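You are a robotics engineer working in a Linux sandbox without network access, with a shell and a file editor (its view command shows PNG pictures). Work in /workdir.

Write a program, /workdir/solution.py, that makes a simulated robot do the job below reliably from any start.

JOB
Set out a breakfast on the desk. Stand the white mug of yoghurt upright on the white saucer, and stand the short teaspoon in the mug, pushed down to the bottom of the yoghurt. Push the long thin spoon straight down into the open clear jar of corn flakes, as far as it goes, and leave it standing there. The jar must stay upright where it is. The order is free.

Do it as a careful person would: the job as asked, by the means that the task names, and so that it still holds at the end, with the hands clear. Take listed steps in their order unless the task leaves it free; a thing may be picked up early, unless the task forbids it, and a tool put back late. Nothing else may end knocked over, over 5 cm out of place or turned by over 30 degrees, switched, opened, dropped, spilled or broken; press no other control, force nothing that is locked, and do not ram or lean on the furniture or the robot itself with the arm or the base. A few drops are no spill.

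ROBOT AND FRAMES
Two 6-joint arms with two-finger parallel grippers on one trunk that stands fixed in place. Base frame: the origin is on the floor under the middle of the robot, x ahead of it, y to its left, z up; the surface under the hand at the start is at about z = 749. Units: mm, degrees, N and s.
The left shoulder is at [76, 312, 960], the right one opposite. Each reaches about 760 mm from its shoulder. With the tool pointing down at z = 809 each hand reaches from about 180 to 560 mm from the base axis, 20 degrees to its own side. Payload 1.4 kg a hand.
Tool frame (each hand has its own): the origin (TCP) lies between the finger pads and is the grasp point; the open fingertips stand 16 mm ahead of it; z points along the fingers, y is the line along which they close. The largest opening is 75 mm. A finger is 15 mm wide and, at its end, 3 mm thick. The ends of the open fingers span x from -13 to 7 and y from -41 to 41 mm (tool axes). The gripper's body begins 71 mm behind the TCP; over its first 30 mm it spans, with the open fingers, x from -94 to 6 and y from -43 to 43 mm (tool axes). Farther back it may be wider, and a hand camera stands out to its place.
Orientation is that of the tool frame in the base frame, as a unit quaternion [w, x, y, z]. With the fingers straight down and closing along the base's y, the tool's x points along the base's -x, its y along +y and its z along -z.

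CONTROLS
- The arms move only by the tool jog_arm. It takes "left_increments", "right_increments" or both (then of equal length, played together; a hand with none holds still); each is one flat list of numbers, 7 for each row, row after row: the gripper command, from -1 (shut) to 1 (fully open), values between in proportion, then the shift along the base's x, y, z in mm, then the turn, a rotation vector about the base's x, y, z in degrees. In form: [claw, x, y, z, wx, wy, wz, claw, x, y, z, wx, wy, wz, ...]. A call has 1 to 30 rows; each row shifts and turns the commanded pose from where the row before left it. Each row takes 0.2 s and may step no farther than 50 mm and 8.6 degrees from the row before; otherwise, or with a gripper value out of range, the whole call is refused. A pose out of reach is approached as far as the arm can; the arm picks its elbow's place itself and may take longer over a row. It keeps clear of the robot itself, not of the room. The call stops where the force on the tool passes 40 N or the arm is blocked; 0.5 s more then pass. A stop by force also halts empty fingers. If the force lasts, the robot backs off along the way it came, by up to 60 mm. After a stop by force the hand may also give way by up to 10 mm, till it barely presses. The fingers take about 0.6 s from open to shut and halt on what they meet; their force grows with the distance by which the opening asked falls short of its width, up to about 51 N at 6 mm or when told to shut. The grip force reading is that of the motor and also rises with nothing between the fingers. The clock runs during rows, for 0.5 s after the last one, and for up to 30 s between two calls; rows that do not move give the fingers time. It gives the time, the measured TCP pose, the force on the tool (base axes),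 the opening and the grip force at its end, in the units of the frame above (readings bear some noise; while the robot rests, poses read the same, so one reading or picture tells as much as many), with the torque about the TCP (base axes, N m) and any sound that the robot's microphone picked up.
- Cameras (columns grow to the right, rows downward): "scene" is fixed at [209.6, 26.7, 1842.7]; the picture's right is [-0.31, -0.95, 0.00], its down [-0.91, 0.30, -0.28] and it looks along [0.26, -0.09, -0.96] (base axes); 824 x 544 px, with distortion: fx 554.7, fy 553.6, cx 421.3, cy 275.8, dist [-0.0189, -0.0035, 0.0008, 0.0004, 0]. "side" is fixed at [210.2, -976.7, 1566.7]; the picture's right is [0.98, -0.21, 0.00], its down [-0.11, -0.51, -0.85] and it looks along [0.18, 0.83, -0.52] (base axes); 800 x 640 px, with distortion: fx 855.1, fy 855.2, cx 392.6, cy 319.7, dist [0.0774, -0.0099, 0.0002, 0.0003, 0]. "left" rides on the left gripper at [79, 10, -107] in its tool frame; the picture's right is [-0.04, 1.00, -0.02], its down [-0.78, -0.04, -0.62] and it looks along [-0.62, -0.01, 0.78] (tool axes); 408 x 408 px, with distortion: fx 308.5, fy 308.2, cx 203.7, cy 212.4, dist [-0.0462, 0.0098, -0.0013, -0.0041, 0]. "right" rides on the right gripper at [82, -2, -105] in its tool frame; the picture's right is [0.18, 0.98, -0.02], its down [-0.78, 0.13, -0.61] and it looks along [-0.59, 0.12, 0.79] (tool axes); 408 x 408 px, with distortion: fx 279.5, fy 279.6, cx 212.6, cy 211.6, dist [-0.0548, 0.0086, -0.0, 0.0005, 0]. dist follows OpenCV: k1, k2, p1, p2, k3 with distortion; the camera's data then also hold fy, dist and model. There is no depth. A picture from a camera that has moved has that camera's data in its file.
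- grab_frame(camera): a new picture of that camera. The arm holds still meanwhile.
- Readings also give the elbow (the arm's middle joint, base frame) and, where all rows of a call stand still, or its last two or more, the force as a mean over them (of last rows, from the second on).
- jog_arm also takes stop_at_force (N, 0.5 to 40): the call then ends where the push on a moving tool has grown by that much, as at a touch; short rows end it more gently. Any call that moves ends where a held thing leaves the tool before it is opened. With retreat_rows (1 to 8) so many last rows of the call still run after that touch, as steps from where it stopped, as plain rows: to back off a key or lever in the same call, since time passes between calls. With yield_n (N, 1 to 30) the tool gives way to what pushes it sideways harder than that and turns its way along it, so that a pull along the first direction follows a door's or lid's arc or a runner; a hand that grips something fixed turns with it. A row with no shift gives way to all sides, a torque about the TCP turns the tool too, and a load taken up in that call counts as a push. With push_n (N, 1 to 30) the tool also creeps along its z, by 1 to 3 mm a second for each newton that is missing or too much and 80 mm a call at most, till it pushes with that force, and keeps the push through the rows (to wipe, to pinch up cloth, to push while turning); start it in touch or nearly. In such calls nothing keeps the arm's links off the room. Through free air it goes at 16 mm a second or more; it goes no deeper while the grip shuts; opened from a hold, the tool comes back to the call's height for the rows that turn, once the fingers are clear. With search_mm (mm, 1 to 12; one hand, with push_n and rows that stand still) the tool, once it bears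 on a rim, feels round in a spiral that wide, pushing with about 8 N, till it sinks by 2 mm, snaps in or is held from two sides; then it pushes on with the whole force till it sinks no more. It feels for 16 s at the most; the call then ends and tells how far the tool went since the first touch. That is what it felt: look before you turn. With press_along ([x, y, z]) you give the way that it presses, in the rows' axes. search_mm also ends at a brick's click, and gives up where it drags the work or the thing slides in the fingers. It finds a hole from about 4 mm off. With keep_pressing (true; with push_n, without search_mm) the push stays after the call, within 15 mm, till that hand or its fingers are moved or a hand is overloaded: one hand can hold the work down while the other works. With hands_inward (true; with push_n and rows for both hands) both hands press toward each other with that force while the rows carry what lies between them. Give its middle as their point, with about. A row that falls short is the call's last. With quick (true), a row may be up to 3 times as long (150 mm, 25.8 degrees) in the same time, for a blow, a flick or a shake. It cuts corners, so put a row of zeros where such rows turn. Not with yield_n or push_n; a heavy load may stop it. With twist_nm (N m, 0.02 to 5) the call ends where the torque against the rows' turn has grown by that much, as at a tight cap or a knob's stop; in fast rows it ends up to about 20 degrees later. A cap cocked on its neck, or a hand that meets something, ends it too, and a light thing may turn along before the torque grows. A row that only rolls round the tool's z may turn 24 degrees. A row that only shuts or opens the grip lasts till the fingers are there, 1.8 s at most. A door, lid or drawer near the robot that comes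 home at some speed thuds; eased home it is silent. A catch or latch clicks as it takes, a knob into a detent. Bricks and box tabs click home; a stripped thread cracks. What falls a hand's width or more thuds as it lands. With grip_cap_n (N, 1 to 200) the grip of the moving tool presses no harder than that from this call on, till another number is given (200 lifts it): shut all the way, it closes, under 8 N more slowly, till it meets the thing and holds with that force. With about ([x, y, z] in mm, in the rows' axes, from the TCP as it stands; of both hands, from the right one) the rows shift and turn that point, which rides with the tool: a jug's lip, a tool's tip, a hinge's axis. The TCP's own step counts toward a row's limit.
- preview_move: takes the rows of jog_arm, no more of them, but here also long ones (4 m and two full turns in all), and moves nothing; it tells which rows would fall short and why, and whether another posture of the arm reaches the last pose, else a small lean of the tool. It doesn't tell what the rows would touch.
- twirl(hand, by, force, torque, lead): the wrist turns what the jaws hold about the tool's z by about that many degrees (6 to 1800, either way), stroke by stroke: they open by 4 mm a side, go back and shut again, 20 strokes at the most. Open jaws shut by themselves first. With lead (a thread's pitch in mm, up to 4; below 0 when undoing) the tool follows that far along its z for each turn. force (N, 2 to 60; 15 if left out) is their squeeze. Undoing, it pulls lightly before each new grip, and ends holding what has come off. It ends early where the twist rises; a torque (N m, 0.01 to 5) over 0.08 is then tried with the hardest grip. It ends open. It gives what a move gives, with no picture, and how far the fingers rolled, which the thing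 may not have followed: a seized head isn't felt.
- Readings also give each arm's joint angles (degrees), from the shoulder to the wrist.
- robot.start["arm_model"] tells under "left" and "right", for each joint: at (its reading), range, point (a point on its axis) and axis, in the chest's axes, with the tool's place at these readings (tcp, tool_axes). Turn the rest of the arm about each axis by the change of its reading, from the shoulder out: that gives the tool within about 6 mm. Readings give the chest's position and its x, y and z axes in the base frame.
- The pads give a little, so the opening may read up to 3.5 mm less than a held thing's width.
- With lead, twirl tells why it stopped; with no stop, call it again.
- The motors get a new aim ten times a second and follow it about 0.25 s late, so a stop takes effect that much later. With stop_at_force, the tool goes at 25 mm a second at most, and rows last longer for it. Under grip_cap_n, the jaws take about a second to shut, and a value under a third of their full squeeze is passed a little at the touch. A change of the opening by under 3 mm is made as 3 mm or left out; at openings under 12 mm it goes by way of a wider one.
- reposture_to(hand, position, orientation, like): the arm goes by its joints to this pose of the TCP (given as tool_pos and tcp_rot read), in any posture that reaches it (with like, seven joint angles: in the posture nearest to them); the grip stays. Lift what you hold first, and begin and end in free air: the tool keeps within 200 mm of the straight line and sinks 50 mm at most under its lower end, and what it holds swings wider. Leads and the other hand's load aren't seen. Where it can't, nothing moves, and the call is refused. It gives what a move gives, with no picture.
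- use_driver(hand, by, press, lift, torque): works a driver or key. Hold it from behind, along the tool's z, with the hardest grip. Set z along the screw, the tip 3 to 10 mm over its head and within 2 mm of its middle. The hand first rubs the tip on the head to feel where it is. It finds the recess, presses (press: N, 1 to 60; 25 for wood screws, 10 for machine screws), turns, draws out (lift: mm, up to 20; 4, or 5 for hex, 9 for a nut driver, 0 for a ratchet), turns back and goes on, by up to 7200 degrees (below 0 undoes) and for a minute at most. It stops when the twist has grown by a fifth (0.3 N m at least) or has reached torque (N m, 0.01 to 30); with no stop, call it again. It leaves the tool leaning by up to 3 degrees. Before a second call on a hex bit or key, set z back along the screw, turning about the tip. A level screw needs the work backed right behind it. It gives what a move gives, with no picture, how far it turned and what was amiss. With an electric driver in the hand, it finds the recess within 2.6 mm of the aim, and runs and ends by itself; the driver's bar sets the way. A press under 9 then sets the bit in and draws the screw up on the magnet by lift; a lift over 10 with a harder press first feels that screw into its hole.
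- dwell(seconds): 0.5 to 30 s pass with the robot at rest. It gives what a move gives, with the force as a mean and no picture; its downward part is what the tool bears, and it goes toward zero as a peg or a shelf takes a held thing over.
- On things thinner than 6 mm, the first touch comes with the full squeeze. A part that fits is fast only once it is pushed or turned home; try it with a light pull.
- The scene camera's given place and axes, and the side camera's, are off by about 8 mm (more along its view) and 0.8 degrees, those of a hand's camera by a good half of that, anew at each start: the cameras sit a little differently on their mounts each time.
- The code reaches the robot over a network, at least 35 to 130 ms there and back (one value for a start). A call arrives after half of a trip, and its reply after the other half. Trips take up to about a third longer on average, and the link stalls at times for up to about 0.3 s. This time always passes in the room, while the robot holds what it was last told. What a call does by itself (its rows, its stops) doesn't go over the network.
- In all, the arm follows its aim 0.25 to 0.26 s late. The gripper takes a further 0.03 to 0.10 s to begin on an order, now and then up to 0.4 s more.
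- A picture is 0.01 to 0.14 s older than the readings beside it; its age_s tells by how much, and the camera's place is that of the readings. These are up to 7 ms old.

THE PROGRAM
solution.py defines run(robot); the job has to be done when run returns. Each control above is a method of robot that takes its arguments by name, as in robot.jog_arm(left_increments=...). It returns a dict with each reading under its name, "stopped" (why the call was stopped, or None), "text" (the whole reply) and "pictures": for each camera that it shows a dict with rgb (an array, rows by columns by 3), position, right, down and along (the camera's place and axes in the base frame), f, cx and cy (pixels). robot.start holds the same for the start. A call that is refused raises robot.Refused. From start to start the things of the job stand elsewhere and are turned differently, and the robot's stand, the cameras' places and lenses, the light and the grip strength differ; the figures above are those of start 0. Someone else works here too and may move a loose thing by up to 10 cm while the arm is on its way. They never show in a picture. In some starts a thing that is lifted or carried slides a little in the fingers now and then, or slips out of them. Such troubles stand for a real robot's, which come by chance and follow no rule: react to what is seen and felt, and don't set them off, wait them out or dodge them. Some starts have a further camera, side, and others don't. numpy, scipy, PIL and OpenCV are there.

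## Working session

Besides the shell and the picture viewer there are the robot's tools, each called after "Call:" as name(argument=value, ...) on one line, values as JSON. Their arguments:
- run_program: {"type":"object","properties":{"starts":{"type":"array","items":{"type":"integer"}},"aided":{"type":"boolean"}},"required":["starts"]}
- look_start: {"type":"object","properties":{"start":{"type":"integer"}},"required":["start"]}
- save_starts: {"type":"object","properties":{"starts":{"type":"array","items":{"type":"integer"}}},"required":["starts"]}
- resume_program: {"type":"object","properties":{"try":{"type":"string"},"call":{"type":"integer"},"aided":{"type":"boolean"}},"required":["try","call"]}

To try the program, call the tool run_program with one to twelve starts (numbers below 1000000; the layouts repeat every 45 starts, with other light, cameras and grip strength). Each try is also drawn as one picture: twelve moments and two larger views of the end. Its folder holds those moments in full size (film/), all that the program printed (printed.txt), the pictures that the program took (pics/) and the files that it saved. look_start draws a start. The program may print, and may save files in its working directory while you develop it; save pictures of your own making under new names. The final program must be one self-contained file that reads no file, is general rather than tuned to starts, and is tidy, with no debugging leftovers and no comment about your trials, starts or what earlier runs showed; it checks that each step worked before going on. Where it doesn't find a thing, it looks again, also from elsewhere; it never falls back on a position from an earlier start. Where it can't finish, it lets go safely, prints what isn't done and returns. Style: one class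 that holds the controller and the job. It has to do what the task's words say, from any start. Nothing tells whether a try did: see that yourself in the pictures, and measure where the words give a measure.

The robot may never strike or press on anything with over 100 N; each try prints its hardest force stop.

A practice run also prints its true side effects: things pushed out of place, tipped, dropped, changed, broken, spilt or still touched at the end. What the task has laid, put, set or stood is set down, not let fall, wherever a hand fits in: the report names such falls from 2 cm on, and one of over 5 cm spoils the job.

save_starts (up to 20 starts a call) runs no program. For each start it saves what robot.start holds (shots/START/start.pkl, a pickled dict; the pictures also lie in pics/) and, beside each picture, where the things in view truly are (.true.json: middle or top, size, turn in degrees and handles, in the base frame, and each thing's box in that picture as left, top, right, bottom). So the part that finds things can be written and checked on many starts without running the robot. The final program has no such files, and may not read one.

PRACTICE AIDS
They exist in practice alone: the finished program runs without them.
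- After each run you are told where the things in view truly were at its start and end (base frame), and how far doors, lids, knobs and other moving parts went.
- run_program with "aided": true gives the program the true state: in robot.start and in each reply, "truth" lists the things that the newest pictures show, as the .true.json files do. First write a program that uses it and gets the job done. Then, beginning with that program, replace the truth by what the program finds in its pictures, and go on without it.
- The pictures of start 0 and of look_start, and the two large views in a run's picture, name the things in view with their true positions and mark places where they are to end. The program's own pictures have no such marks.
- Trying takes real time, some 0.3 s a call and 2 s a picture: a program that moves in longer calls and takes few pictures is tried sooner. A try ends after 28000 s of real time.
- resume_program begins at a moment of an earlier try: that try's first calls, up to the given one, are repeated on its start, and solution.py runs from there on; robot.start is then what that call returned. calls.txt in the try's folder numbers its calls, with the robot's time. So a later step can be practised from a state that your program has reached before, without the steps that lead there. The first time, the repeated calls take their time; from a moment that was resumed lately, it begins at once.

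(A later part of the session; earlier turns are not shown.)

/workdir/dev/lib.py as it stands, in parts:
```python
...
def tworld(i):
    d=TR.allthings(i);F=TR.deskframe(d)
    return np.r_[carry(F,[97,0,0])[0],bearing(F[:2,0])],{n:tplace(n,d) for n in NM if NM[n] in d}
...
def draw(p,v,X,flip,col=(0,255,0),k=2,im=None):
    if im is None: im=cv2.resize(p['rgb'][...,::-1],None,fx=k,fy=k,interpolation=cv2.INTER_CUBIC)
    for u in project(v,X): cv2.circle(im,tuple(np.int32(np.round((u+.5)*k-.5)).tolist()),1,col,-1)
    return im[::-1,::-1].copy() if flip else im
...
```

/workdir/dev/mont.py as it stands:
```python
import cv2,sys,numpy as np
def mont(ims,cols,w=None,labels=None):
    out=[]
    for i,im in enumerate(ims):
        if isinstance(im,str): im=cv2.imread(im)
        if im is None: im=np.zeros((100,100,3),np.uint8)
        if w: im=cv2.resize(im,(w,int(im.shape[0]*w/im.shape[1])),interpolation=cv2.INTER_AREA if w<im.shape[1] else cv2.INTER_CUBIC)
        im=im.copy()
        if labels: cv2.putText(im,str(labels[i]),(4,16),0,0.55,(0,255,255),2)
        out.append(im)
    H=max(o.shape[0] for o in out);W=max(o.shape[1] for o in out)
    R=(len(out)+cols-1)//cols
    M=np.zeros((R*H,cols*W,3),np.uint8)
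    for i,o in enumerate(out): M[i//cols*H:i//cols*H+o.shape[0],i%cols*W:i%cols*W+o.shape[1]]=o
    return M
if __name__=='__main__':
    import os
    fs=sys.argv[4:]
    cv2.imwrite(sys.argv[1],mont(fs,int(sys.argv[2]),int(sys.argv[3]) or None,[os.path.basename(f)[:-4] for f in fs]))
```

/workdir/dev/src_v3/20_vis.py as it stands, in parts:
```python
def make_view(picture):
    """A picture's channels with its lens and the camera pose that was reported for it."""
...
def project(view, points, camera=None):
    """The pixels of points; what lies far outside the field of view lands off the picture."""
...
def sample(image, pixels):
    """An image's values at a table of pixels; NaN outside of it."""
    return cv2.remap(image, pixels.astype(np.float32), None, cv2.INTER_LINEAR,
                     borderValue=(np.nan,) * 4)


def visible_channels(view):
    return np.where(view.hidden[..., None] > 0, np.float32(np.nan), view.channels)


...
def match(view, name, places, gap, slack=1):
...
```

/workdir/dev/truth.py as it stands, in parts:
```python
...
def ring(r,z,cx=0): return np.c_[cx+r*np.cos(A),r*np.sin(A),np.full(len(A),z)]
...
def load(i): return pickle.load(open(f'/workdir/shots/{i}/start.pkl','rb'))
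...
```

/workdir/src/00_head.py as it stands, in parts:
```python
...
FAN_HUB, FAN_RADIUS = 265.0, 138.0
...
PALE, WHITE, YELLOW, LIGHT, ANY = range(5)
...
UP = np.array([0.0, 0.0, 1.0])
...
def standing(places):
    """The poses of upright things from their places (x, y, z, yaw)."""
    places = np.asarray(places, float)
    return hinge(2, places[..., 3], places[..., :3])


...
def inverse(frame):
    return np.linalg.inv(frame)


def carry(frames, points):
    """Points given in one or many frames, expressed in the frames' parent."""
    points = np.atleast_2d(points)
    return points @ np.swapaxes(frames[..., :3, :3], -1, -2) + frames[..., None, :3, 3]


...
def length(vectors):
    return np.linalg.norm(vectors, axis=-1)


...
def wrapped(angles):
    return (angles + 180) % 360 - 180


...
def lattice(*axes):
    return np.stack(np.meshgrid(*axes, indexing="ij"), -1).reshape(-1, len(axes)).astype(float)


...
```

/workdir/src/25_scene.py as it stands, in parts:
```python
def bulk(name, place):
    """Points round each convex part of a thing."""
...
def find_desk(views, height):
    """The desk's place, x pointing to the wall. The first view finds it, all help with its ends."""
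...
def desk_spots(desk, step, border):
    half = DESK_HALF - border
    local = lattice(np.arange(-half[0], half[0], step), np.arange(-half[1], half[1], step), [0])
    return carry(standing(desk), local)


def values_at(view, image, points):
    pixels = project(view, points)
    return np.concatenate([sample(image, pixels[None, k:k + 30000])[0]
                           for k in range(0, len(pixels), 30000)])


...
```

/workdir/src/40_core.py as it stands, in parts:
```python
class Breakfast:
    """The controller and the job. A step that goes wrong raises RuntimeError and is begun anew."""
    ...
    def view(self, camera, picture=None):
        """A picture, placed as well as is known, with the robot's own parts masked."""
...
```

```bash
cd /workdir; sed -n 1,290p src/40_core.py
```

```text
class Breakfast:
    """The controller and the job. A step that goes wrong raises RuntimeError and is begun anew."""

    def __init__(self, robot):
        self.robot, self.reply = robot, robot.start
        self.aim = {hand: self.joints(hand) for hand in SIDE}
        self.opening = dict.fromkeys(SIDE, FULL_OPEN)
        self.arm = {hand: arm_model(hand, 0 * ARM_DOUBT) for hand in SIDE}
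        pictures = self.reply["pictures"]
        self.mount = {hand: inverse(self.tool(hand)) @ make_view(pictures[hand]).camera
                      for hand in SIDE}
        self.scene = make_view(pictures["scene"])
        self.height, self.desk, self.things = DESK_HEIGHT, None, {}
        self.sightings, self.calibrated, self.parked, self.done = [], set(), set(), set()
        self.setbacks, self.doubted, self.failed, self.held = Counter(), {}, [], None
        self.first_views = [self.view(camera, pictures[camera]) for camera in ("scene", *SIDE)]

    # Where the arms are.

    def joints(self, hand):
        joints = np.delete(np.array(self.reply[hand + "_joint angles"], float), 2)
        joints[4] -= 90
        joints[[0, 4, 5]] *= -SIDE[hand]
        return joints

    def tool(self, hand):
        return tool_pose(self.arm[hand], self.joints(hand))

    def width(self, hand):
        return self.reply[hand + "_width"]

    def above(self, hand, tool):
        return self.tool(hand)[2, 3] - tool[2, 3]

    def tips(self, hand):
        """Balls that fill the fingers and what they hold, in the tool frame."""
        tips = finger_balls(max(self.opening[hand], self.width(hand)))
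        if self.held and self.held.hand == hand:
            load = thing_balls(self.held.name)
            tips = np.vstack([tips, np.c_[carry(inverse(self.held.hold), load[:, :3]), load[:, 3]]])
        return tips

    # Seeing.

    def view(self, camera, picture=None):
        """A picture, placed as well as is known, with the robot's own parts masked."""
        view = make_view(picture or self.robot.grab_frame(camera=camera)["pictures"][camera])
        if camera in SIDE:
            view.camera = self.tool(camera) @ self.mount[camera]
        elif camera == "scene":
            view.camera = self.scene.camera
        for hand in SIDE:
            links, body, tips = arm_balls(self.arm[hand], self.joints(hand), self.tips(hand))
            if camera not in SIDE:
                cover_balls(view, view.hidden, np.vstack([links, body, tips]),
                            4 if hand in self.calibrated else 14)
            elif camera == hand:
                cover_balls(view, view.hidden, np.vstack([body[:9], tips]), 4)
        return view

    def survey(self, views):
        """Map the desk and what is on it; further views help where the scene view fails."""
        self.scene = views[0]
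        self.desk = find_desk([self.scene] + self.first_views[1:], self.height)
        found = {name: self.things.pop(name) for name in STANDING_SPOONS if name in self.things}
        found["fan"] = find_fan(self.scene, self.desk)
        spoons = sorted(SPOON_LENGTH, key=lambda spoon: spoon in self.done)
        for view, name in product(views, [*ROUND_THINGS, *spoons]):
            if name not in found and (view is self.scene or name not in self.done & set(spoons)):
                place = find_thing(view, name, self.desk, found)
                if place is not None:
                    found[name] = place
                    found.pop(f"standing {name}", None)
        wanted = set(GOALS) | {GOALS[name] for name in set(GOALS) - self.done}
        obstacles = {name: place for name, place in self.things.items() if name not in wanted}
        self.things = {**obstacles, **found}

    def calibrate(self, hand):
        """Show the desk to a hand's camera from several sides, and fit the arm to the pictures."""
        shots = []
        for posture in self.viewpoints(hand, 6):
            self.travel(hand, posture)
            self.jog(hand, self.aim[hand])
            shots.append((self.joints(hand), self.view(hand)))
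        shift = max((find_fingers(view, self.mount[hand], self.width(hand)) for _, view in shots),
                    key=lambda found: found[1])[0]
        self.mount[hand] = shifted(self.mount[hand], -shift)
        for joints, view in shots:
            spots = shared_spots(view, self.scene, self.desk)
            if spots:
                self.sightings.append((hand, joints, view, *spots))
        self.scene.camera, self.height, self.arm = adjust(self.scene, self.mount, self.sightings)
        if sum(sighting[0] == hand for sighting in self.sightings) >= 4:
            self.calibrated.add(hand)
        for joints, view in shots:
            view.camera = tool_pose(self.arm[hand], joints) @ self.mount[hand]
        return [view for _, view in shots]

    def viewpoints(self, hand, count):
        """Roomy postures, unlike each other, from which the hand's camera looks at the desk."""
        random = np.random.default_rng(len(self.sightings))
        postures = random.uniform([-70, -10, 45, 10, -35, -75], [70, 60, 120, 80, 35, 75], (9000, 6))
        cameras = tool_pose(self.arm[hand], postures) @ self.mount[hand]
        rays, heights = cameras[:, :3, :3] @ [0, -0.35, 1], cameras[:, 2, 3] - self.height
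        spots = cameras[:, :3, 3] - rays * (heights / rays[:, 2])[:, None]
        on_desk = distance(room_solids(self.desk)["desk"], spots - 100 * UP) < -70
        in_scene = values_at(self.scene, np.float32(self.scene.hidden), spots) == 0
        postures = postures[on_desk & in_scene & (rays[:, 2] < -0.68) & (abs(heights - 220) < 80)]
        rooms = self.room(hand)(postures)
        postures = postures[rooms > (55 if (rooms > 55).sum() > 3 * count else 30)]
        if not len(postures):
            raise RuntimeError(f"the {hand} hand has no room to look at the desk")
        chosen = [self.joints(hand)]
        while len(chosen) <= min(count, len(postures)):
            chosen.append(postures[length((postures[:, None] - chosen) / JOINT_SCALE).min(1).argmax()])
        return sorted(chosen[1:], key=lambda posture: posture[5])

    def doubt(self, name):
        """Break off for a new look, unless such a look has just found the thing at this place."""
        doubted, self.doubted[name] = self.doubted.get(name, np.inf), self.things[name][:2]
        if length(self.things[name][:2] - doubted) > 5:
            raise RuntimeError(f"the {name} is no longer where it was")

    def confirm(self, names):
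        """Check by the scene camera that these things have stayed where they were."""
        views = self.scene, self.view("scene")
        for name in names:
            before, now = (outline_votes(view, name, self.things[name]) for view in views)
            telling = (before > 0.6) & np.isfinite(now)
            self.note("confirm", name, telling.sum(), now[telling].mean() if telling.any() else 0)
            if telling.sum() >= 6 and now[telling].mean() < 0.5:
                self.doubt(name)

    def close_look(self, hand, name):
        """Check a thing by the camera of the hand above it, and place a spoon more exactly."""
        view, place = self.view(hand), self.things[name]
        found = refine(view, "mug from aside" if name == "mug" else name, place)
        self.note("close look", name, found.place - place, found.fit, found.seen)
        if found.fit < (0.33 if name == "mug" else 0.5) or length((found.place - place)[:2]) > 14:
            self.doubt(name)
        elif name in SPOON_LENGTH:
            self.things[name] = found.place

    def sight(self, hand, posture, points):
        """The share of some points that the scene camera would see past an arm."""
        mask = np.zeros(self.scene.hidden.shape, np.float32)
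        balls = np.vstack(arm_balls(self.arm[hand], posture, self.tips(hand)))
        cover_balls(self.scene, mask, balls, 8 if self.held else 25)
        return 1 - np.nan_to_num(values_at(self.scene, mask, points)).mean()

    # Planning.

    def solids(self, hand):
        """All that an arm has to keep clear of, by name."""
        solids = room_solids(self.desk)
        for name, place in self.things.items():
            solids.update(thing_solids(name, place))
        other, = set(SIDE) - {hand}
        links, _, outline = arm_balls(self.arm[other], self.joints(other), HAND_OUTLINE)
        solids["arm"] = [ball(row[:3], row[3]) for row in np.vstack([links, outline])]
        return solids

    def room(self, hand, touching=()):
        """The arm's clearance, as it is equipped now, as a function of its postures."""
        return partial(clearance, self.arm[hand], tips=self.tips(hand), solids=self.solids(hand),
                       touching=touching)

    def rate(self, hand, name, tools, rise, moved=True):
        """The room for coming straight down to each tool pose, to take a thing or to leave it."""
        solids = {key: parts for key, parts in self.solids(hand).items()
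                  if not (moved and key.startswith(name))}
        flat = tools.reshape(-1, 4, 4)
        rooms, left = np.full(len(flat), -99.0), np.arange(len(flat))
        rise = max(rise, HOVER)
        for height in (0, rise):
            joints = joints_for(self.arm[hand], shifted(flat[left], height * UP))
            left = left[joint_room(joints) > 0]
        rooms[left] = AMPLE_ROOM
        for height in np.linspace(0, rise, int(rise / 50) + 2):
            joints = joints_for(self.arm[hand], shifted(flat[left], height * UP))
            room = clearance(self.arm[hand], joints, finger_balls(OPENING), solids, ("desk", name))
            rooms[left] = np.minimum(rooms[left], room)
            left = left[room > 0]
        return rooms.reshape(tools.shape[:-2])

    def goal(self, name):
        """The poses in which a thing may end, and the height from which it comes down into them."""
        host = GOALS[name]
        frames = hinge(2, np.arange(0, 360, 10), self.things[host][:3] + FLOORS[host] * UP)
        if name == "mug":
            return frames, CARRY_HEIGHT - FLOORS[host]
        offset, lean = OFFSET_AND_LEAN[name]
        return (frames @ hinge(1, lean, (offset, 0, 0)) @ hinge(1, 90, SPOON_LENGTH[name] / 2 * UP),
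                ROUND_THINGS[host][1] - FLOORS[host] + 25)

    def elbow_room(self, name, frames):
        """How far a thing would be from the other things in each of these poses."""
        parts = [part for other, place in self.things.items() if other != name
                 for parts in thing_solids(other, place).values() for part in parts]
        balls = thing_balls(name)
        return (distance(parts, carry(frames, balls[:, :3])) - balls[:, 3]).min(-1)

    def free_poses(self, name):
        """Poses on the desk in which a thing would be free and in sight of the scene camera."""
        spots, yaws = desk_spots(self.desk, 35, 45), np.arange(0, 360, 15)
        frames = hinge(2, np.tile(yaws, len(spots)), np.repeat(spots, len(yaws), 0))
        frames = frames[self.elbow_room(name, frames) > 20]
        points = carry(frames, thing_balls(name)[:, :3] * [1, 1, 0])
        on_desk = distance(room_solids(self.desk)["desk"], points - 100 * UP) < -35
        view = without(self.scene, {k: place for k, place in self.things.items() if k != name})
        in_sight = sample(np.float32(view.hidden), project(view, points)) == 0
        return frames[(on_desk & in_sight).all(1)]

    def options(self, hand, name):
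        """Every grasp of a thing, with the room that a hand has to take it and to finish."""
        takes, holds, costs, risks = grasps(name)
        origin, (frames, rise) = standing(self.things[name]), self.goal(name)
        taking = self.rate(hand, name, origin @ takes, HOVER, moved=False)
        turned = self.elbow_room(name, origin @ takes @ inverse(holds))
        taking[turned < min(self.elbow_room(name, origin), 0) - 6] = -99
        unique, index = np.unique(holds, axis=0, return_inverse=True)
        ending = self.rate(hand, name, frames[:, None] @ unique, rise).max(0)[index.ravel()]
        costs += 3 * (hand not in self.calibrated)
        costs += sum(1.5 * alike(takes, plan.take) for plan in self.failed if plan.hand == hand)
        return SimpleNamespace(hand=hand, takes=takes, holds=holds, taking=taking, ending=ending,
                               costs=costs, final_costs=costs + risks)

    def plans(self, name):
        """Ways to bring a thing to its goal or, if those are tight, to a better place first."""
        def plan(option, k, value, frames, rise):
            return SimpleNamespace(name=name, hand=option.hand, take=option.takes[k], worth=value,
                                   hold=option.holds[k], origin=standing(self.things[name]),
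                                   frames=frames, rise=rise, final=len(frames) > 1)

        options, plans = [self.options(hand, name) for hand in SIDE], []
        for option in options:
            values = worth(np.minimum(option.taking, option.ending), option.final_costs)
            plans.append(plan(option, values.argmax(), values.max(), *self.goal(name)))
        stops = self.free_poses(name)
        if max(one.worth for one in plans) > AMPLE_ROOM - 2 * DETOUR_COST or not len(stops):
            return plans

        def stop_values(option, rooms, costs):
            for k in best_few(option.holds, worth(rooms, costs)):
                room = self.rate(option.hand, name, stops @ option.holds[k], HOVER)
                yield k, worth(np.minimum(room, rooms[k]), costs[k]) + 0.05 * room

        onward = np.full(len(stops), -999.0)
        for option in options:
            for _, values in stop_values(option, option.ending, option.final_costs):
                onward = np.maximum(onward, values)
        way = sum(length(stops[:, :3, 3] - self.things[end][:3]) for end in (name, GOALS[name]))
        rise = SKIM_HEIGHT if name == "mug" else HOVER
        if name == "mug":
            passing = np.tile(standing(self.things[name]), (8, len(stops), 1, 1))
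            passing[..., :3, 3] = chain(stops[:, :3, 3], self.things[name][:3], 9)[:8]
            way += 300 * (self.elbow_room(name, passing).min(0) < 5)
        for option in options:
            for k, values in stop_values(option, option.taking, option.costs):
                best = (values + onward - 0.02 * way).argmax()
                value = min(values[best], onward[best]) - DETOUR_COST
                plans.append(plan(option, k, value, stops[[best]], rise))
        return plans

    # Moving.

    def jog(self, hand, aims, pace=1.0, rest=0):
        """Play a path of joint aims, easing in and out."""
        self.parked.discard(hand)
        nominal = arm_model(hand, 0 * ARM_DOUBT)
        aims = polyline(np.vstack([self.aim[hand], aims]), JOINT_SCALE)
        aims = np.clip(aims, JOINT_MIN - JOINT_SPARE, JOINT_MAX + JOINT_SPARE)
        way = length(np.diff(tool_pose(nominal, aims)[:, :3, 3], axis=0)) / 28
        effort = np.r_[0, np.cumsum(np.maximum(way, length(np.diff(aims, axis=0)) / 5))]
        for count in range(int(effort[-1] / pace) + 2, 999):
            speed = np.minimum(np.minimum(np.arange(count), np.arange(count)[::-1]) + 1, 3)
            marks = effort[-1] * np.r_[0, np.cumsum(speed)] / speed.sum()
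            tools = tool_pose(nominal, np.transpose([np.interp(marks, effort, a) for a in aims.T]))
            turns = [turn_between(a, b) for a, b in zip(tools, tools[1:])]
            rows = np.c_[np.diff(tools[:, :3, 3], axis=0), turns]
            if length(turns).max() < 8 and length(rows[:, :3]).max() < 40:
                break
        rows = np.vstack([rows, np.zeros((rest, 6))])
        rows = np.c_[np.full(len(rows), 2 * self.opening[hand] / FULL_OPEN - 1), rows]
        self.aim[hand] = aims[-1]
        for first in range(0, len(rows), 30):
            some = rows[first:first + 30].ravel().tolist()
            self.reply = self.robot.jog_arm(**{hand + "_increments": some})
            if self.reply["stopped"]:
```

```bash
cd /workdir; sed -n 290,530p src/40_core.py; cat dev/tail.py
```

```text
            if self.reply["stopped"]:
                self.aim[hand] = self.joints(hand)
                raise RuntimeError(self.reply["stopped"])
        if self.held and self.width(self.held.hand) < 1.5:
            raise RuntimeError(f"the {self.held.name} is not in the fingers")

    def grip(self, hand, opening):
        self.opening[hand] = opening
        self.jog(hand, self.aim[hand], rest=3)

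    def travel(self, hand, joints, pace=1.0):
        """Go to a posture by a way that is clear."""
        room = self.room(hand)
        for margin in (35, 22, 12):
            path = route(self.joints(hand), joints, room, JOINT_SCALE, margin)
            if path is not None:
                return self.jog(hand, path[1:], pace)
        raise RuntimeError(f"no clear way for the {hand} arm")

    def step(self, hand, tool):
        """Add to the aim what the joints lack of a pose, which makes up for friction and load."""
        lack = joints_for(self.arm[hand], tool) - self.joints(hand)
        self.jog(hand, self.aim[hand] + lack, 0.4)
        self.note("   step", self.tool(hand)[:3, 3] - tool[:3, 3], turn_between(tool, self.tool(hand)),
                  "z %.1f" % (self.tool(hand)[2, 3] - self.height), self.reply[hand + "_contact_force"], self.width(hand))

    def settle(self, hand, tool, within=2.0):
        for _ in range(5):
            now = self.tool(hand)
            if max(length((now - tool)[:3, 3]), 2.5 * length(turn_between(now, tool))) < within:
                break
            self.step(hand, tool)

    def slide(self, hand, tool, goal, firmness=40):
        """Follow the vertical through a pose to a height above it. False if the tool stalls over
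        so many mm of aim on the way."""
        way, stalled = np.sign(goal - self.above(hand, tool)), 0
        while way * (goal - (height := self.above(hand, tool))) > 2:
            stride = min(np.clip(height / 2, 6, 18) if way < 0 else 18, abs(goal - height))
            self.step(hand, shifted(tool, (height + way * stride) * UP))
            stalled = max(stalled + stride - 1.5 * way * (self.above(hand, tool) - height), 0)
            if stalled > firmness:
                return False
        return True

    def bear(self, hand, force, point=FINGER_CORNERS[1]):
        """Aim so that the soft joints lift a point of the tool with a force, or press it down."""
        joints = self.joints(hand)
        heights = carry(tool_pose(self.arm[hand], joints + np.eye(7, 6)), point)[:, 0, 2]
        self.jog(hand, joints + force * np.degrees(heights[:6] - heights[6]) * JOINT_GIVE, 0.4)

    def glide(self, hand, goal, lowest):
        """Carry the mug upright and as low as it can go, until it is above a pose."""
        hold = self.held.hold
        start, end = (np.r_[frame[:2, 3], bearing(frame[:2, 0])]
                      for frame in (self.tool(hand) @ inverse(hold), goal))
        end[2] = start[2] + wrapped(end[2] - start[2])
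        flat_things = ["saucer", "lid", *set(SPOON_LENGTH) - self.done]

        def tools(places):
            return standing(np.insert(places, 2, self.height + height, axis=1)) @ hold

        for height, margin in product(sorted({lowest, CARRY_HEIGHT, 90, 180}), (22, 14, 8)):
            room = self.room(hand, ["desk"] + flat_things * (height >= CARRY_HEIGHT))
            path = route(start, end, lambda places: room(joints_for(self.arm[hand], tools(places))),
                         np.array([80.0, 80, 25]), margin)
            if path is not None:
                self.slide(hand, tools(path)[0], 0, 60)
                for tool in tools(path[::-3][::-1]):
                    self.settle(hand, tool, 8)
                return
        raise RuntimeError("no clear way for the mug")

    def park(self, hand):
        """Fold an arm where it hides the least of the desk from the scene camera."""
        postures = np.array([[turn, *fold, 0, 0] for turn in range(-60, 61, 15) for fold in FOLDS])
        sights = [self.sight(hand, posture, desk_spots(self.desk, 40, 0)) for posture in postures]
        values = (np.minimum(self.room(hand)(postures), 60) + 300 * np.array(sights)
                  - abs(postures[:, 0] - 20 * SIDE[hand]) / 15)
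        self.travel(hand, postures[values.argmax()])
        self.parked.add(hand)

    # The job.

    def pick(self, plan):
        """Come down on a thing, pinch it and lift it a little."""
        name, hand = plan.name, plan.hand
        hover = shifted(plan.origin @ plan.take, HOVER * UP)
        self.grip(hand, OPENING)
        self.travel(hand, joints_for(self.arm[hand], hover))
        self.settle(hand, hover, 3)
        self.confirm(set(FLOORS) & set(self.things))
        self.close_look(hand, name)
        tool = standing(self.things[name]) @ plan.take
        if not self.slide(hand, tool, 0 if name == "mug" else 10):
            self.slide(hand, tool, HOVER, 120)
            raise RuntimeError(f"the fingers don't get down to the {name}")
        if name in SPOON_LENGTH:
            self.slide(hand, tool, -14, 8)
            self.bear(hand, -TOUCH_FORCE)
        self.note("down", self.above(hand, tool))
        self.held = plan
        del self.things[name]
        self.grip(hand, 0)
        self.note("shut", self.width(hand), self.reply[hand + "_gripper_force"])
        width = self.width(hand)
        if not 3 < width < (12.5 if plan.final and name in SPOON_LENGTH else 24):
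            self.release(HOVER)
            raise RuntimeError(f"the fingers have no proper hold of the {name}")
        self.bear(hand, MUG_WEIGHT if name == "mug" else 0, inverse(plan.hold)[:3, 3])
        self.slide(hand, tool, SKIM_HEIGHT if name == "mug" else HOVER, 120)
        self.view(hand)
        if plan.final and self.width(hand) < 0.6 * width:
            raise RuntimeError(f"the {name} is sliding out of the fingers")

    def set_down(self, frames, rise, host=None):
        """Bring what is held into the roomiest of some poses, press it home and let it go."""
        name, hand, hold = self.held.name, self.held.hand, self.held.hold
        hosts = {host, GOALS.get(host)} & set(self.things)
        postures = joints_for(self.arm[hand], shifted(frames @ hold, rise * UP))
        twists = 0.1 * abs(postures[:, 4]) + 0.02 * abs(postures[:, 5] - self.joints(hand)[5])
        values = worth(self.rate(hand, name, frames @ hold, rise), twists)
        for k, watched in product(np.flatnonzero(values > -90), hosts):
            outline = bulk(watched, self.things[watched])[0]
            values[k] += 25 * min(self.sight(hand, postures[k], outline), 0.3)
        frame = frames[values.argmax()]
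        tool = frame @ hold
        if name == "mug":
            self.glide(hand, frame, CARRY_HEIGHT if self.held.final else SKIM_HEIGHT)
        else:
            self.travel(hand, joints_for(self.arm[hand], shifted(tool, rise * UP)), 0.8)
        self.settle(hand, shifted(tool, rise * UP), 3)
        if hosts:
            self.confirm(hosts)
        self.view(hand)
        if not self.slide(hand, tool, 10) and self.above(hand, tool) > 25:
            self.slide(hand, tool, rise, 120)
            raise RuntimeError(f"the {name} meets something on its way down")
        self.slide(hand, tool, -25, 20 if name == "mug" else 10)
        if host and name in SPOON_LENGTH:
            self.note("touch", self.above(hand, tool))
            self.bear(hand, -PLUNGE_FORCE)
        self.note("bottom", self.above(hand, tool))
        self.bear(hand, 0)
        self.settle(hand, shifted(tool, self.above(hand, tool) * UP), 2.5)
        self.view(hand)
        self.release(max(rise, HOVER))

    def release(self, rise):
        """Open the hand if the thing is still in it, and draw the fingers up and away."""
        plan, self.held = self.held, None
        tool = self.tool(plan.hand)
        frame = tool @ inverse(plan.hold)
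        if frame[2, 0] < -0.9:
            top = carry(frame, [-SPOON_LENGTH[plan.name] / 2, 0, 0])[0]
            self.things[f"standing {plan.name}"] = np.r_[top[:2], self.height, 0]
        else:
            self.things[plan.name] = np.r_[frame[:2, 3], self.height, bearing(frame[:2, 0])]
        if self.width(plan.hand) > 1.5:
            self.grip(plan.hand, OPENING)
        self.slide(plan.hand, tool, rise)

    def put_back(self):
        """Free the hand after a step has gone wrong."""
        plan = self.held
        if self.width(plan.hand) > 1.5:
            try:
                self.set_down(plan.origin[None], min(plan.rise, HOVER))
            except RuntimeError:
                if self.held and self.width(plan.hand) > 1.5:
                    self.slide(plan.hand, self.tool(plan.hand), -400, 30)
        if self.held:
            self.release(HOVER)

    def look(self, views=()):
        """Fold the arms away, map the desk anew and see what is done."""
        for hand in SIDE:
            if hand not in self.parked:
                self.park(hand)
        self.survey([self.view("scene"), *views])
        self.done -= set(SPOON_LENGTH) & set(self.things)
        if {"mug", "saucer"} <= set(self.things):
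            offset = length((self.things["mug"] - self.things["saucer"])[:2])
            self.note("mug off saucer", offset)
            seated = offset < WELL_PLAY * (2 if "teaspoon" in self.done else 1)
            self.done = self.done | {"mug"} if seated else self.done - {"mug"}

    def advance(self, name):
        """Take the next step that brings a thing toward its goal."""
        needed = {name, GOALS[name]}
        if needed - set(self.things):
            self.look([view for hand in SIDE for view in self.calibrate(hand)])
        for missing in needed - set(self.things):
            self.setbacks[name] += 5
            raise RuntimeError(f"the {missing} is nowhere to be seen")
        plan = max(self.plans(name), key=lambda one: one.worth)
        self.note("plan", name, plan.hand, plan.final, plan.worth, plan.take[:3, 2], plan.take[:3, 3])
        if plan.worth < (-90 if self.setbacks[name] else -10):
            self.setbacks[name] += 2
            raise RuntimeError(f"no hand has room to bring the {name} to the {GOALS[name]}")
        if plan.hand not in self.calibrated:
            self.calibrate(plan.hand)
            return
        self.failed.append(plan)
        self.pick(plan)
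        self.set_down(plan.frames, plan.rise, GOALS[name] if plan.final else None)
        self.failed.clear()
        if plan.final:
            self.done.add(name)

    def next_thing(self):
        """What to work on: the teaspoon waits for the mug, and what keeps failing waits a while."""
        todo = [name for name in GOALS
                if name not in self.done and self.setbacks[name] < MOST_SETBACKS]
        ready = [name for name in todo if GOALS[name] not in todo]
        return min(ready, key=lambda name: self.setbacks[name] // 3, default=None)

    def note(self, *words):
        pass

    def run(self):
        self.survey(self.first_views[:1])
        for rounds_left in range(MOST_ROUNDS, 0, -1):
            name = None
            try:
                if self.held:
                    self.put_back()
                self.look()
                name = self.next_thing()
                if name is None or rounds_left <= 3:
                    break
                self.advance(name)
            except (RuntimeError, self.robot.Refused) as trouble:
                self.note("TROUBLE", trouble)
                self.setbacks[name] += 1
                print(f"Taking a new look: {trouble}")
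        for name in GOALS:
            if name not in self.done:
                print(f"Not done: the {name} has not been brought to the {GOALS[name]}.")

import pickle,time,traceback
from copy import deepcopy
def run(robot):
    np.set_printoptions(precision=1,suppress=True,linewidth=200);f=open('log.txt','w',buffering=1);LOG=[('start',robot.start,None)];JOG=[]
    NM={'saucer':'saucer','lid':'corn flakes jar cap','mug':'diner mug','timer':'kitchen timer','jar':'corn flakes jar','fan':'desk fan','long spoon':'soda spoon','teaspoon':'teaspoon'}
    class Proxy:
        start=robot.start;Refused=robot.Refused;n=0;truth={}
        def jog_arm(s,**k):
            s.n+=1;r=robot.jog_arm(**k);h=list(k)[0].split('_')[0]
            JOG.append((s.n,h,B.aim[h].copy(),len(k[h+'_increments'])//7,{a:b for a,b in r.items() if a.startswith(h)},B.held and B.held.name));return r
        def grab_frame(s,camera):
            s.n+=1;r=robot.grab_frame(camera=camera)
            s.truth={t['name']:t for t in r.get('truth',[])}
            LOG.append((camera,r,deepcopy({k:v for k,v in vars(B).items() if k in('reply','arm','mount','height','desk','things','held','done','opening','calibrated')}|{'cam':B.scene.camera,'n':s.n})))
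            if B.held and NM[B.held.name] in s.truth:
                t=s.truth[NM[B.held.name]];F=B.tool(B.held.hand)@inverse(B.held.hold)
                B.note('  truth',camera,t['centre'],t['yaw'],t['tilt'],t['foot_top_z'],'model',carry(F,[16.5,0,47] if B.held.name=='mug' else [0,0,2.5])[0],F[:3,0]*100)
            return r
    class Dev(Breakfast):
        def note(s,*w): print(f'[{P.n} {s.reply["time"]:.0f}s]',*[round(float(x),2) if isinstance(x,(float,np.floating)) else x for x in w],file=f)
        def survey(s,*a):
            t0=time.time();super().survey(*a);o=[]
            for n,p in s.things.items():
                t=P.truth.get(NM.get(n))
                if t is None: o.append(f'{n}@{p}');continue
                c=np.array(t['handles'][0][:2] if n=='fan' else t['centre'][:2])
                if n=='mug': c=c-16.5*ring(1,0,t['yaw'],t['yaw'],1)[0,:2]
                o.append(f'{n}{p[:2]-c}')
            s.note('survey %.1fs z %.1f'%(time.time()-t0,s.height),*o)
    P=Proxy();B=Dev(P)
    import io,contextlib
    try:
        with contextlib.redirect_stdout(f): B.run()
    except Exception: B.note(traceback.format_exc());print('CRASH')
    pickle.dump(LOG,open('log.pkl','wb'));pickle.dump(JOG,open('jog.pkl','wb'))
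```

```bash
cd /workdir/dev; cat lib.py; echo -----; cat v1.py; echo -----; cat f3.py; echo -----; cat f4.py; echo ----; cat ed.py
```

```text
import sys,time,pickle,glob,os
sys.path.insert(0,'/workdir/dev')
import truth as TR
from mont import mont
for f in sorted(glob.glob('/workdir/src/*.py')): exec(compile(open(f).read(),f,'exec'))
cv2.setNumThreads(1)
np.set_printoptions(precision=1,suppress=True,linewidth=170)
NM={'saucer':'saucer','lid':'corn flakes jar cap','mug':'diner mug','timer':'kitchen timer','jar':'corn flakes jar','fan':'desk fan','long spoon':'soda spoon','teaspoon':'teaspoon'}
def tplace(n,d):
    t=d.get(NM[n])
    if t is None: return None
    p=np.array([*t['centre'][:2],t['foot_top_z'][0],t['yaw']])
    if n=='mug': p[:3]=carry(standing(p),[-16.5,0,0])[0]
    if n=='fan': p[:2]=t['handles'][0][:2];p[3]-=90
    return p
def tworld(i):
    d=TR.allthings(i);F=TR.deskframe(d)
    return np.r_[carry(F,[97,0,0])[0],bearing(F[:2,0])],{n:tplace(n,d) for n in NM if NM[n] in d}
def logs(pat):
    for d in sorted(glob.glob(f'/workdir/runs/{pat}')):
        if os.path.exists(d+'/log.pkl'): yield os.path.basename(d).replace('start',''),pickle.load(open(d+'/log.pkl','rb'))
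def restore(L,st):
    B=Breakfast(SimpleNamespace(start=L[0][1]));vars(B).update({k:v for k,v in st.items() if k not in('cam','n')});B.scene.camera=st['cam'];return B
def truth(r): return {t['name']:t for t in r.get('truth',[])}
def draw(p,v,X,flip,col=(0,255,0),k=2,im=None):
    if im is None: im=cv2.resize(p['rgb'][...,::-1],None,fx=k,fy=k,interpolation=cv2.INTER_CUBIC)
    for u in project(v,X): cv2.circle(im,tuple(np.int32(np.round((u+.5)*k-.5)).tolist()),1,col,-1)
    return im[::-1,::-1].copy() if flip else im
def svload(f):
    p,C,hid,desk,T=pickle.load(open(f,'rb'));v=make_view(p);v.camera=C;v.hidden=hid;return p,v,desk,T
-----
from lib import *
def one(i):
    S=TR.load(i);B=Breakfast(SimpleNamespace(start=S));B.survey(B.first_views[:1]);D,W=tworld(i);o=[]
    sh=np.median([B.things[n][:2]-W[n][:2] for n in W if n in B.things],0)
    e=B.desk-D
    if length(e[:2]-sh)>25 or abs(e[3])>3: o.append(f'desk {e}')
    for n in NM:
        if n in W and n in B.things:
            e=length(B.things[n][:2]-W[n][:2]-sh);a=abs(wrapped(B.things[n][3]-W[n][3])) if n in GOALS or n=='fan' else 0
            if e>15 or a>25: o.append(f'{n} e{e:.0f} a{a:.0f}')
        elif n in W and n!='timer':
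            s=np.isfinite(outline_votes(B.scene,n,W[n])).mean()
            if s>0.8 or n in('jar','mug'): o.append(f'{n} MISS {s:.1f}')
    v=B.scene;f=np.vstack(bulk('fan',W.get('fan',B.things['fan'])));vis=np.isfinite(values_at(v,v.channels[...,0],f)).mean()
    return i,vis,'side' in S['pictures'],o
from multiprocessing import Pool
O=Pool(2).map(one,TR.STARTS)
for i,vis,s,o in O:
    if o or vis<0.8: print(i,f'v{vis:.2f}',*o)
print(len(O),sum(o[2] for o in O))
-----
from lib import *
import warnings;warnings.simplefilter('ignore')
def one(i):
    S=TR.load(i);B=Breakfast(SimpleNamespace(start=S));D,W=tworld(i)
    if 'fan' not in W: return
    V=B.first_views+[B.view('side',S['pictures']['side'])];desk=find_desk(V[:3],749)
    spots,yaws=desk_spots(desk,12,60),desk[3]+np.arange(105,256,15)
    P=np.c_[np.repeat(spots,len(yaws),0),np.tile(yaws,len(spots))]
    M=np.float32([fan_marks(v,desk)(P) for v in V]);F=np.float32([np.repeat(match(v,'fan',P[::len(yaws)],10),len(yaws)) for v in V])
    return i,P,M,F,W['fan'],desk,D
from multiprocessing import Pool
O=[o for o in Pool(2).map(one,TR.STARTS) if o];pickle.dump(O,open('f3.pkl','wb'))
X=np.array([np.r_[carry(inverse(standing(o[6])),o[4][:3])[0,:2],wrapped(o[4][3]-o[6][3]-180)] for o in O]);print(X.min(0),X.max(0))
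-----
from lib import *
O=pickle.load(open('f3.pkl','rb'))
for wm,wf in [([1,0,0,0],[0,0,0,0]),([1,0,0,0],[1,0,0,0]),([1,0,0,0],[1,1,1,0]),([1,.5,.5,0],[1,1,1,0]),([1,1,1,0],[1,1,1,0]),([1,1,1,1],[1,1,1,1]),([1,0,0,1],[1,1,1,1])]:
    E=[];
    for i,P,M,F,t,*_ in O:
        p=P[(np.array(wm)@M+np.array(wf)@F).argmax()];E.append((i,int(length((p-t)[:2])),int(abs(wrapped(p[3]-t[3])))))
    print(wm,wf,np.percentile([e[1:] for e in E],[50,90],axis=0).tolist(),[e for e in E if e[1]>45 or e[2]>35])
----
def sub(f,a,b):
    import glob
    f=glob.glob(f'/workdir/src/{f}*')[0] if f[0].isdigit() else f
    s=open(f).read();assert s.count(a)==1,(f,a[:60],s.count(a));open(f,'w').write(s.replace(a,b))
def between(f,a,b,new):
    import glob
    f=glob.glob(f'/workdir/src/{f}*')[0] if f[0].isdigit() else f
    s=open(f).read();assert s.count(a)==1,(f,a,s.count(a));i=s.index(a);j=s.index(b,i+len(a)) if b else len(s);open(f,'w').write(s[:i]+new+s[j:])
```

```bash
cd /workdir/dev; export OMP_NUM_THREADS=1 OPENBLAS_NUM_THREADS=1
cat > f5.py <<'E'
from lib import *
import warnings;warnings.simplefilter('ignore')
def fan_vals(view, desk, places):
    image = visible_channels(view)
    wood = np.nanmedian(values_at(view, image, desk_spots(desk, 15, 0)), 0)
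    light = view.channels[..., LIGHT]
    busy = cv2.blur(np.minimum(abs(light - cv2.medianBlur(light, 5)), 0.2), (9, 9))
    grey = (image[..., PALE] - wood[PALE] - 0.2) / 0.1
    wires = np.tanh(np.minimum((busy - 0.04) / 0.02, grey))
    dark = np.tanh(np.minimum((wood[LIGHT] + 0.1 - light) / 0.2, grey))
    cage = np.vstack([ring(r, x, -20, 200, 12)[:, [2, 0, 1]] for r, x in ((125, 37), (100, 62))])
    motor = lattice([-100, -75, -50], [-35, 0, 35], [0, 25])
    parts = ((wires, cage + FAN_HUB * UP), (np.fmax(dark, 0.5 * wires), motor + FAN_HUB * UP),
             (np.fmax(dark, wires), ring(92, 8, count=18)))
    v=np.hstack([sample(mark, project(view, carry(standing(places), points))) for mark, points in parts])
    return np.nan_to_num(v).mean(1),np.isnan(v).mean(1)
def one(i):
    S=TR.load(i);B=Breakfast(SimpleNamespace(start=S));D,W=tworld(i)
    if 'fan' not in W: return
    V=B.first_views+([B.view('side',S['pictures']['side'])] if 'side' in S['pictures'] else []);desk=find_desk(V[:3],749)
    spots,yaws=desk_spots(desk,12,60),desk[3]+np.arange(110,251,10)
    P=np.c_[np.repeat(spots,len(yaws),0),np.tile(yaws,len(spots))]
    M=np.float16([fan_vals(v,desk,P) for v in V]);F=np.float16([np.repeat(match(v,'fan',P[::len(yaws)],10),len(yaws)) for v in V])
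    return i,np.float32(P),M,F,W['fan'],desk,D
from multiprocessing import Pool
O=[o for o in Pool(2).map(one,TR.STARTS) if o];pickle.dump(O,open('f5.pkl','wb'))
print(sum(len(o[2])==4 for o in O),len(O))
E
time python3 f5.py
cat > f6.py <<'E'
from lib import *
O=pickle.load(open('f5.pkl','rb'))
for nv in (0,.2,.35,.5):
  for wm,wf in [([1,0,0,0],[1,1,1,0]),([1,.5,.5,0],[1,1,1,0]),([1,0,0,1],[1,1,1,1])]:
    E=[];
    for i,P,M,F,t,*_ in O:
        M=np.float32(M);n=len(M)
        p=P[(np.array(wm[:n])@(M[:,0]+nv*M[:,1])+np.array(wf[:n])@np.float32(F)).argmax()];E.append((i,int(length((p-t)[:2])),int(abs(wrapped(p[3]-t[3])))))
    print(nv,wm,wf,np.percentile([e[1:] for e in E],[50,90],axis=0).tolist(),[e for e in E if e[1]>40 or e[2]>35])
E
python3 f6.py
```

```text
100 100
0 [1, 0, 0, 0] [1, 1, 1, 0] [[13.0, 4.0], [25.200000000000017, 85.00000000000009]] [(5, 22, 108), (9, 18, 84), (11, 27, 114), (18, 19, 126), (1001, 12, 125), (1005, 4, 115), (1020, 28, 94), (1027, 17, 81), (1036, 19, 56), (1038, 22, 116), (1046, 11, 114), (1047, 22, 103), (1053, 10, 116)]
0 [1, 0.5, 0.5, 0] [1, 1, 1, 0] [[12.5, 4.0], [25.200000000000017, 85.00000000000009]] [(5, 22, 108), (9, 18, 84), (11, 27, 114), (18, 19, 126), (1001, 12, 125), (1005, 4, 115), (1020, 28, 94), (1027, 17, 81), (1036, 14, 56), (1038, 22, 116), (1046, 11, 114), (1047, 22, 103), (1053, 8, 126), (1055, 16, 62)]
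0 [1, 0, 0, 1] [1, 1, 1, 1] [[10.0, 4.0], [22.0, 12.0]] [(18, 19, 126), (1001, 12, 125), (1020, 28, 94), (1047, 22, 113)]
0.2 [1, 0, 0, 0] [1, 1, 1, 0] [[13.0, 4.0], [26.10000000000001, 58.50000000000021]] [(5, 22, 108), (9, 18, 84), (11, 27, 104), (18, 19, 126), (1001, 12, 125), (1020, 28, 94), (1027, 17, 81), (1036, 19, 56), (1038, 22, 116), (1046, 11, 114), (1047, 22, 103)]
0.2 [1, 0.5, 0.5, 0] [1, 1, 1, 0] [[13.0, 4.0], [25.200000000000017, 58.50000000000021]] [(5, 22, 108), (9, 18, 84), (11, 27, 114), (18, 19, 126), (1020, 28, 94), (1027, 17, 81), (1036, 14, 56), (1038, 22, 116), (1046, 11, 114), (1047, 22, 103), (1055, 16, 112)]
0.2 [1, 0, 0, 1] [1, 1, 1, 1] [[10.0, 4.0], [22.0, 12.0]] [(18, 15, 126), (1020, 28, 94), (1047, 22, 113)]
0.35 [1, 0, 0, 0] [1, 1, 1, 0] [[13.0, 4.0], [26.10000000000001, 36.20000000000019]] [(5, 22, 108), (9, 18, 84), (11, 27, 104), (18, 19, 126), (1020, 28, 94), (1027, 17, 81), (1036, 19, 56), (1038, 22, 116), (1046, 11, 114), (1047, 22, 103)]
0.35 [1, 0.5, 0.5, 0] [1, 1, 1, 0] [[13.0, 4.0], [27.10000000000001, 58.50000000000021]] [(5, 22, 108), (9, 18, 84), (11, 27, 114), (16, 88, 22), (18, 19, 126), (1020, 28, 94), (1027, 17, 81), (1036, 14, 56), (1038, 22, 116), (1046, 11, 114), (1047, 22, 103), (1055, 16, 112)]
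0.35 [1, 0, 0, 1] [1, 1, 1, 1] [[10.0, 4.0], [22.0, 12.0]] [(18, 15, 126), (1020, 28, 94), (1047, 22, 113)]
0.5 [1, 0, 0, 0] [1, 1, 1, 0] [[13.0, 4.0], [26.10000000000001, 19.900000000000077]] [(5, 22, 108), (9, 18, 84), (11, 27, 104), (18, 19, 126), (1020, 28, 94), (1036, 19, 56), (1038, 22, 116), (1047, 22, 103)]
0.5 [1, 0.5, 0.5, 0] [1, 1, 1, 0] [[13.0, 4.0], [28.10000000000001, 34.80000000000007]] [(5, 22, 108), (9, 18, 84), (11, 27, 114), (16, 98, 42), (18, 19, 126), (32, 104, 22), (1020, 28, 94), (1036, 14, 56), (1038, 22, 116), (1047, 22, 103), (1055, 16, 112)]
0.5 [1, 0, 0, 1] [1, 1, 1, 1] [[10.0, 4.5], [24.10000000000001, 12.200000000000017]] [(11, 55, 34), (18, 115, 106), (28, 228, 17), (1020, 28, 94), (1027, 250, 81), (1047, 22, 113)]
real	1m19.489s
user	2m23.405s
sys	0m11.456s
```

```bash
cd /workdir/dev; export OMP_NUM_THREADS=1 OPENBLAS_NUM_THREADS=1; cat mont.py
cat > f7.py <<'E'
from lib import *
O={o[0]:o for o in pickle.load(open('f5.pkl','rb'))};ims=[]
for i in (5,9,18,1020,1047,1005):
    _,P,M,F,t,desk,D=O[i];M=np.float32(M)
    p=P[((M[0,0]+.3*M[0,1])+np.float32(F)[:3].sum(0)).argmax()]
    S=TR.load(i);pic=S['pictures']['scene'];v=make_view(pic)
    im=draw(pic,v,np.vstack(bulk('fan',t)),False,k=1)
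    im=draw(pic,v,np.vstack(bulk('fan',np.float64(p))),False,(0,0,255),1,im)
    ims.append(im);print(i,p,t,wrapped(t[3]-D[3]-180),carry(inverse(standing(D)),t[:3]))
cv2.imwrite('m1.png',np.vstack([np.hstack(ims[k:k+2]) for k in (0,2,4)]))
X=np.array([np.r_[o[0],carry(inverse(standing(o[6])),o[4][:3])[0,:2],wrapped(o[4][3]-o[6][3]-180)] for o in O.values()]);print(X[X[:,0]<45][np.argsort(X[X[:,0]<45][:,2])])
E
python3 f7.py
```

```text
import cv2,sys,numpy as np
def mont(ims,cols,w=None,labels=None):
    out=[]
    for i,im in enumerate(ims):
        if isinstance(im,str): im=cv2.imread(im)
        if im is None: im=np.zeros((100,100,3),np.uint8)
        if w: im=cv2.resize(im,(w,int(im.shape[0]*w/im.shape[1])),interpolation=cv2.INTER_AREA if w<im.shape[1] else cv2.INTER_CUBIC)
        im=im.copy()
        if labels: cv2.putText(im,str(labels[i]),(4,16),0,0.55,(0,255,255),2)
        out.append(im)
    H=max(o.shape[0] for o in out);W=max(o.shape[1] for o in out)
    R=(len(out)+cols-1)//cols
    M=np.zeros((R*H,cols*W,3),np.uint8)
    for i,o in enumerate(out): M[i//cols*H:i//cols*H+o.shape[0],i%cols*W:i%cols*W+o.shape[1]]=o
    return M
if __name__=='__main__':
    import os
    fs=sys.argv[4:]
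    cv2.imwrite(sys.argv[1],mont(fs,int(sys.argv[2]),int(sys.argv[3]) or None,[os.path.basename(f)[:-4] for f in fs]))
5 [525.5 350.1 749.  120.5] [ 509.  365.  751. -131.] 47.3999752848523 [[-10.4 306.7   0. ]]
9 [533.  243.7 749.  107. ] [ 551.  246.  748. -168.] 14.878369499734049 [[  8.3 314.7   0. ]]
18 [646.6 257.2 749.  111.1] [ 662.  269.  744. -122.] 57.03982543333365 [[114.4 261.5   0. ]]
1020 [558.8 287.5 749.  111.3] [ 564.  259.  741. -154.] 24.399975284852303 [[ 53.4 261.9   0. ]]
1047 [607.6 300.1 749.  120.4] [ 613.  322.  748. -136.] 43.678116984601274 [[-31.2 314.6   0. ]]
1005 [643.3 143.4 749.  212.8] [ 645.  148.  760. -142.] 45.04576912486749 [[ 90.  255.9   0. ]]
[[ 22.   50.1 144.5  44.2]
 [ 37.   50.4 185.6  11.4]
 [ 35.   53.7 198.6 -14. ]
 [ 28.   50.6 203.3 -16.8]
 [ 26.  111.9 207.7 -38.2]
 [  6.   99.8 213.7 -55.3]
 [ 21.  136.8 224.6 -48.4]
 [ 42.  117.3 224.8  51.7]
 [ 44.  100.  229.  -28. ]
 [  1.  -31.9 243.9 -13. ]
 [ 15.   90.  255.9  45. ]
 [ 43.    8.6 258.8 -23.2]
 [ 18.  114.4 261.5  57. ]
 [ 30.   53.4 261.9  24.4]
 [  0.  -12.5 267.9 -27.2]
 [ 24.   76.6 268.3  30.4]
 [ 33.   84.5 270.1 -33. ]
 [ 36.    0.  271.  -31. ]
 [ 13.   13.8 273.2  23.5]
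 [ 41.   12.2 277.8 -47.5]
 [ 16.   16.  281.  -27.1]
 [ 17.   39.6 285.7 -37.8]
 [ 40.  103.8 293.1 -30.2]
 [ 10.   41.4 293.8 -15.7]
 [ 27.   78.3 294.9  58.1]
 [ 31.  -28.3 297.5  31.7]
 [  4.   90.2 299.2 -11.2]
 [  2.   50.  304.4 -49.2]
 [  5.  -10.4 306.7  47.4]
 [ 34.   71.8 307.7  -1.1]
 [  8.   62.3 312.  -48.9]
 [ 12.  -31.2 314.6  43.7]
 [  9.    8.3 314.7  14.9]
 [ 32.   -3.3 320.  -52.1]
 [  7.   15.8 328.8 -26.5]
 [  3.   50.2 332.5  46.7]
 [ 14.   96.3 339.4 -13.4]
 [ 39.   -0.3 341.3 -49.4]
 [ 11.  106.1 342.9  55.2]
 [ 20.   31.8 344.5 -53.1]
 [ 19.  101.4 347.6 -46.5]
 [ 29.   49.7 348.8 -25.6]]
```

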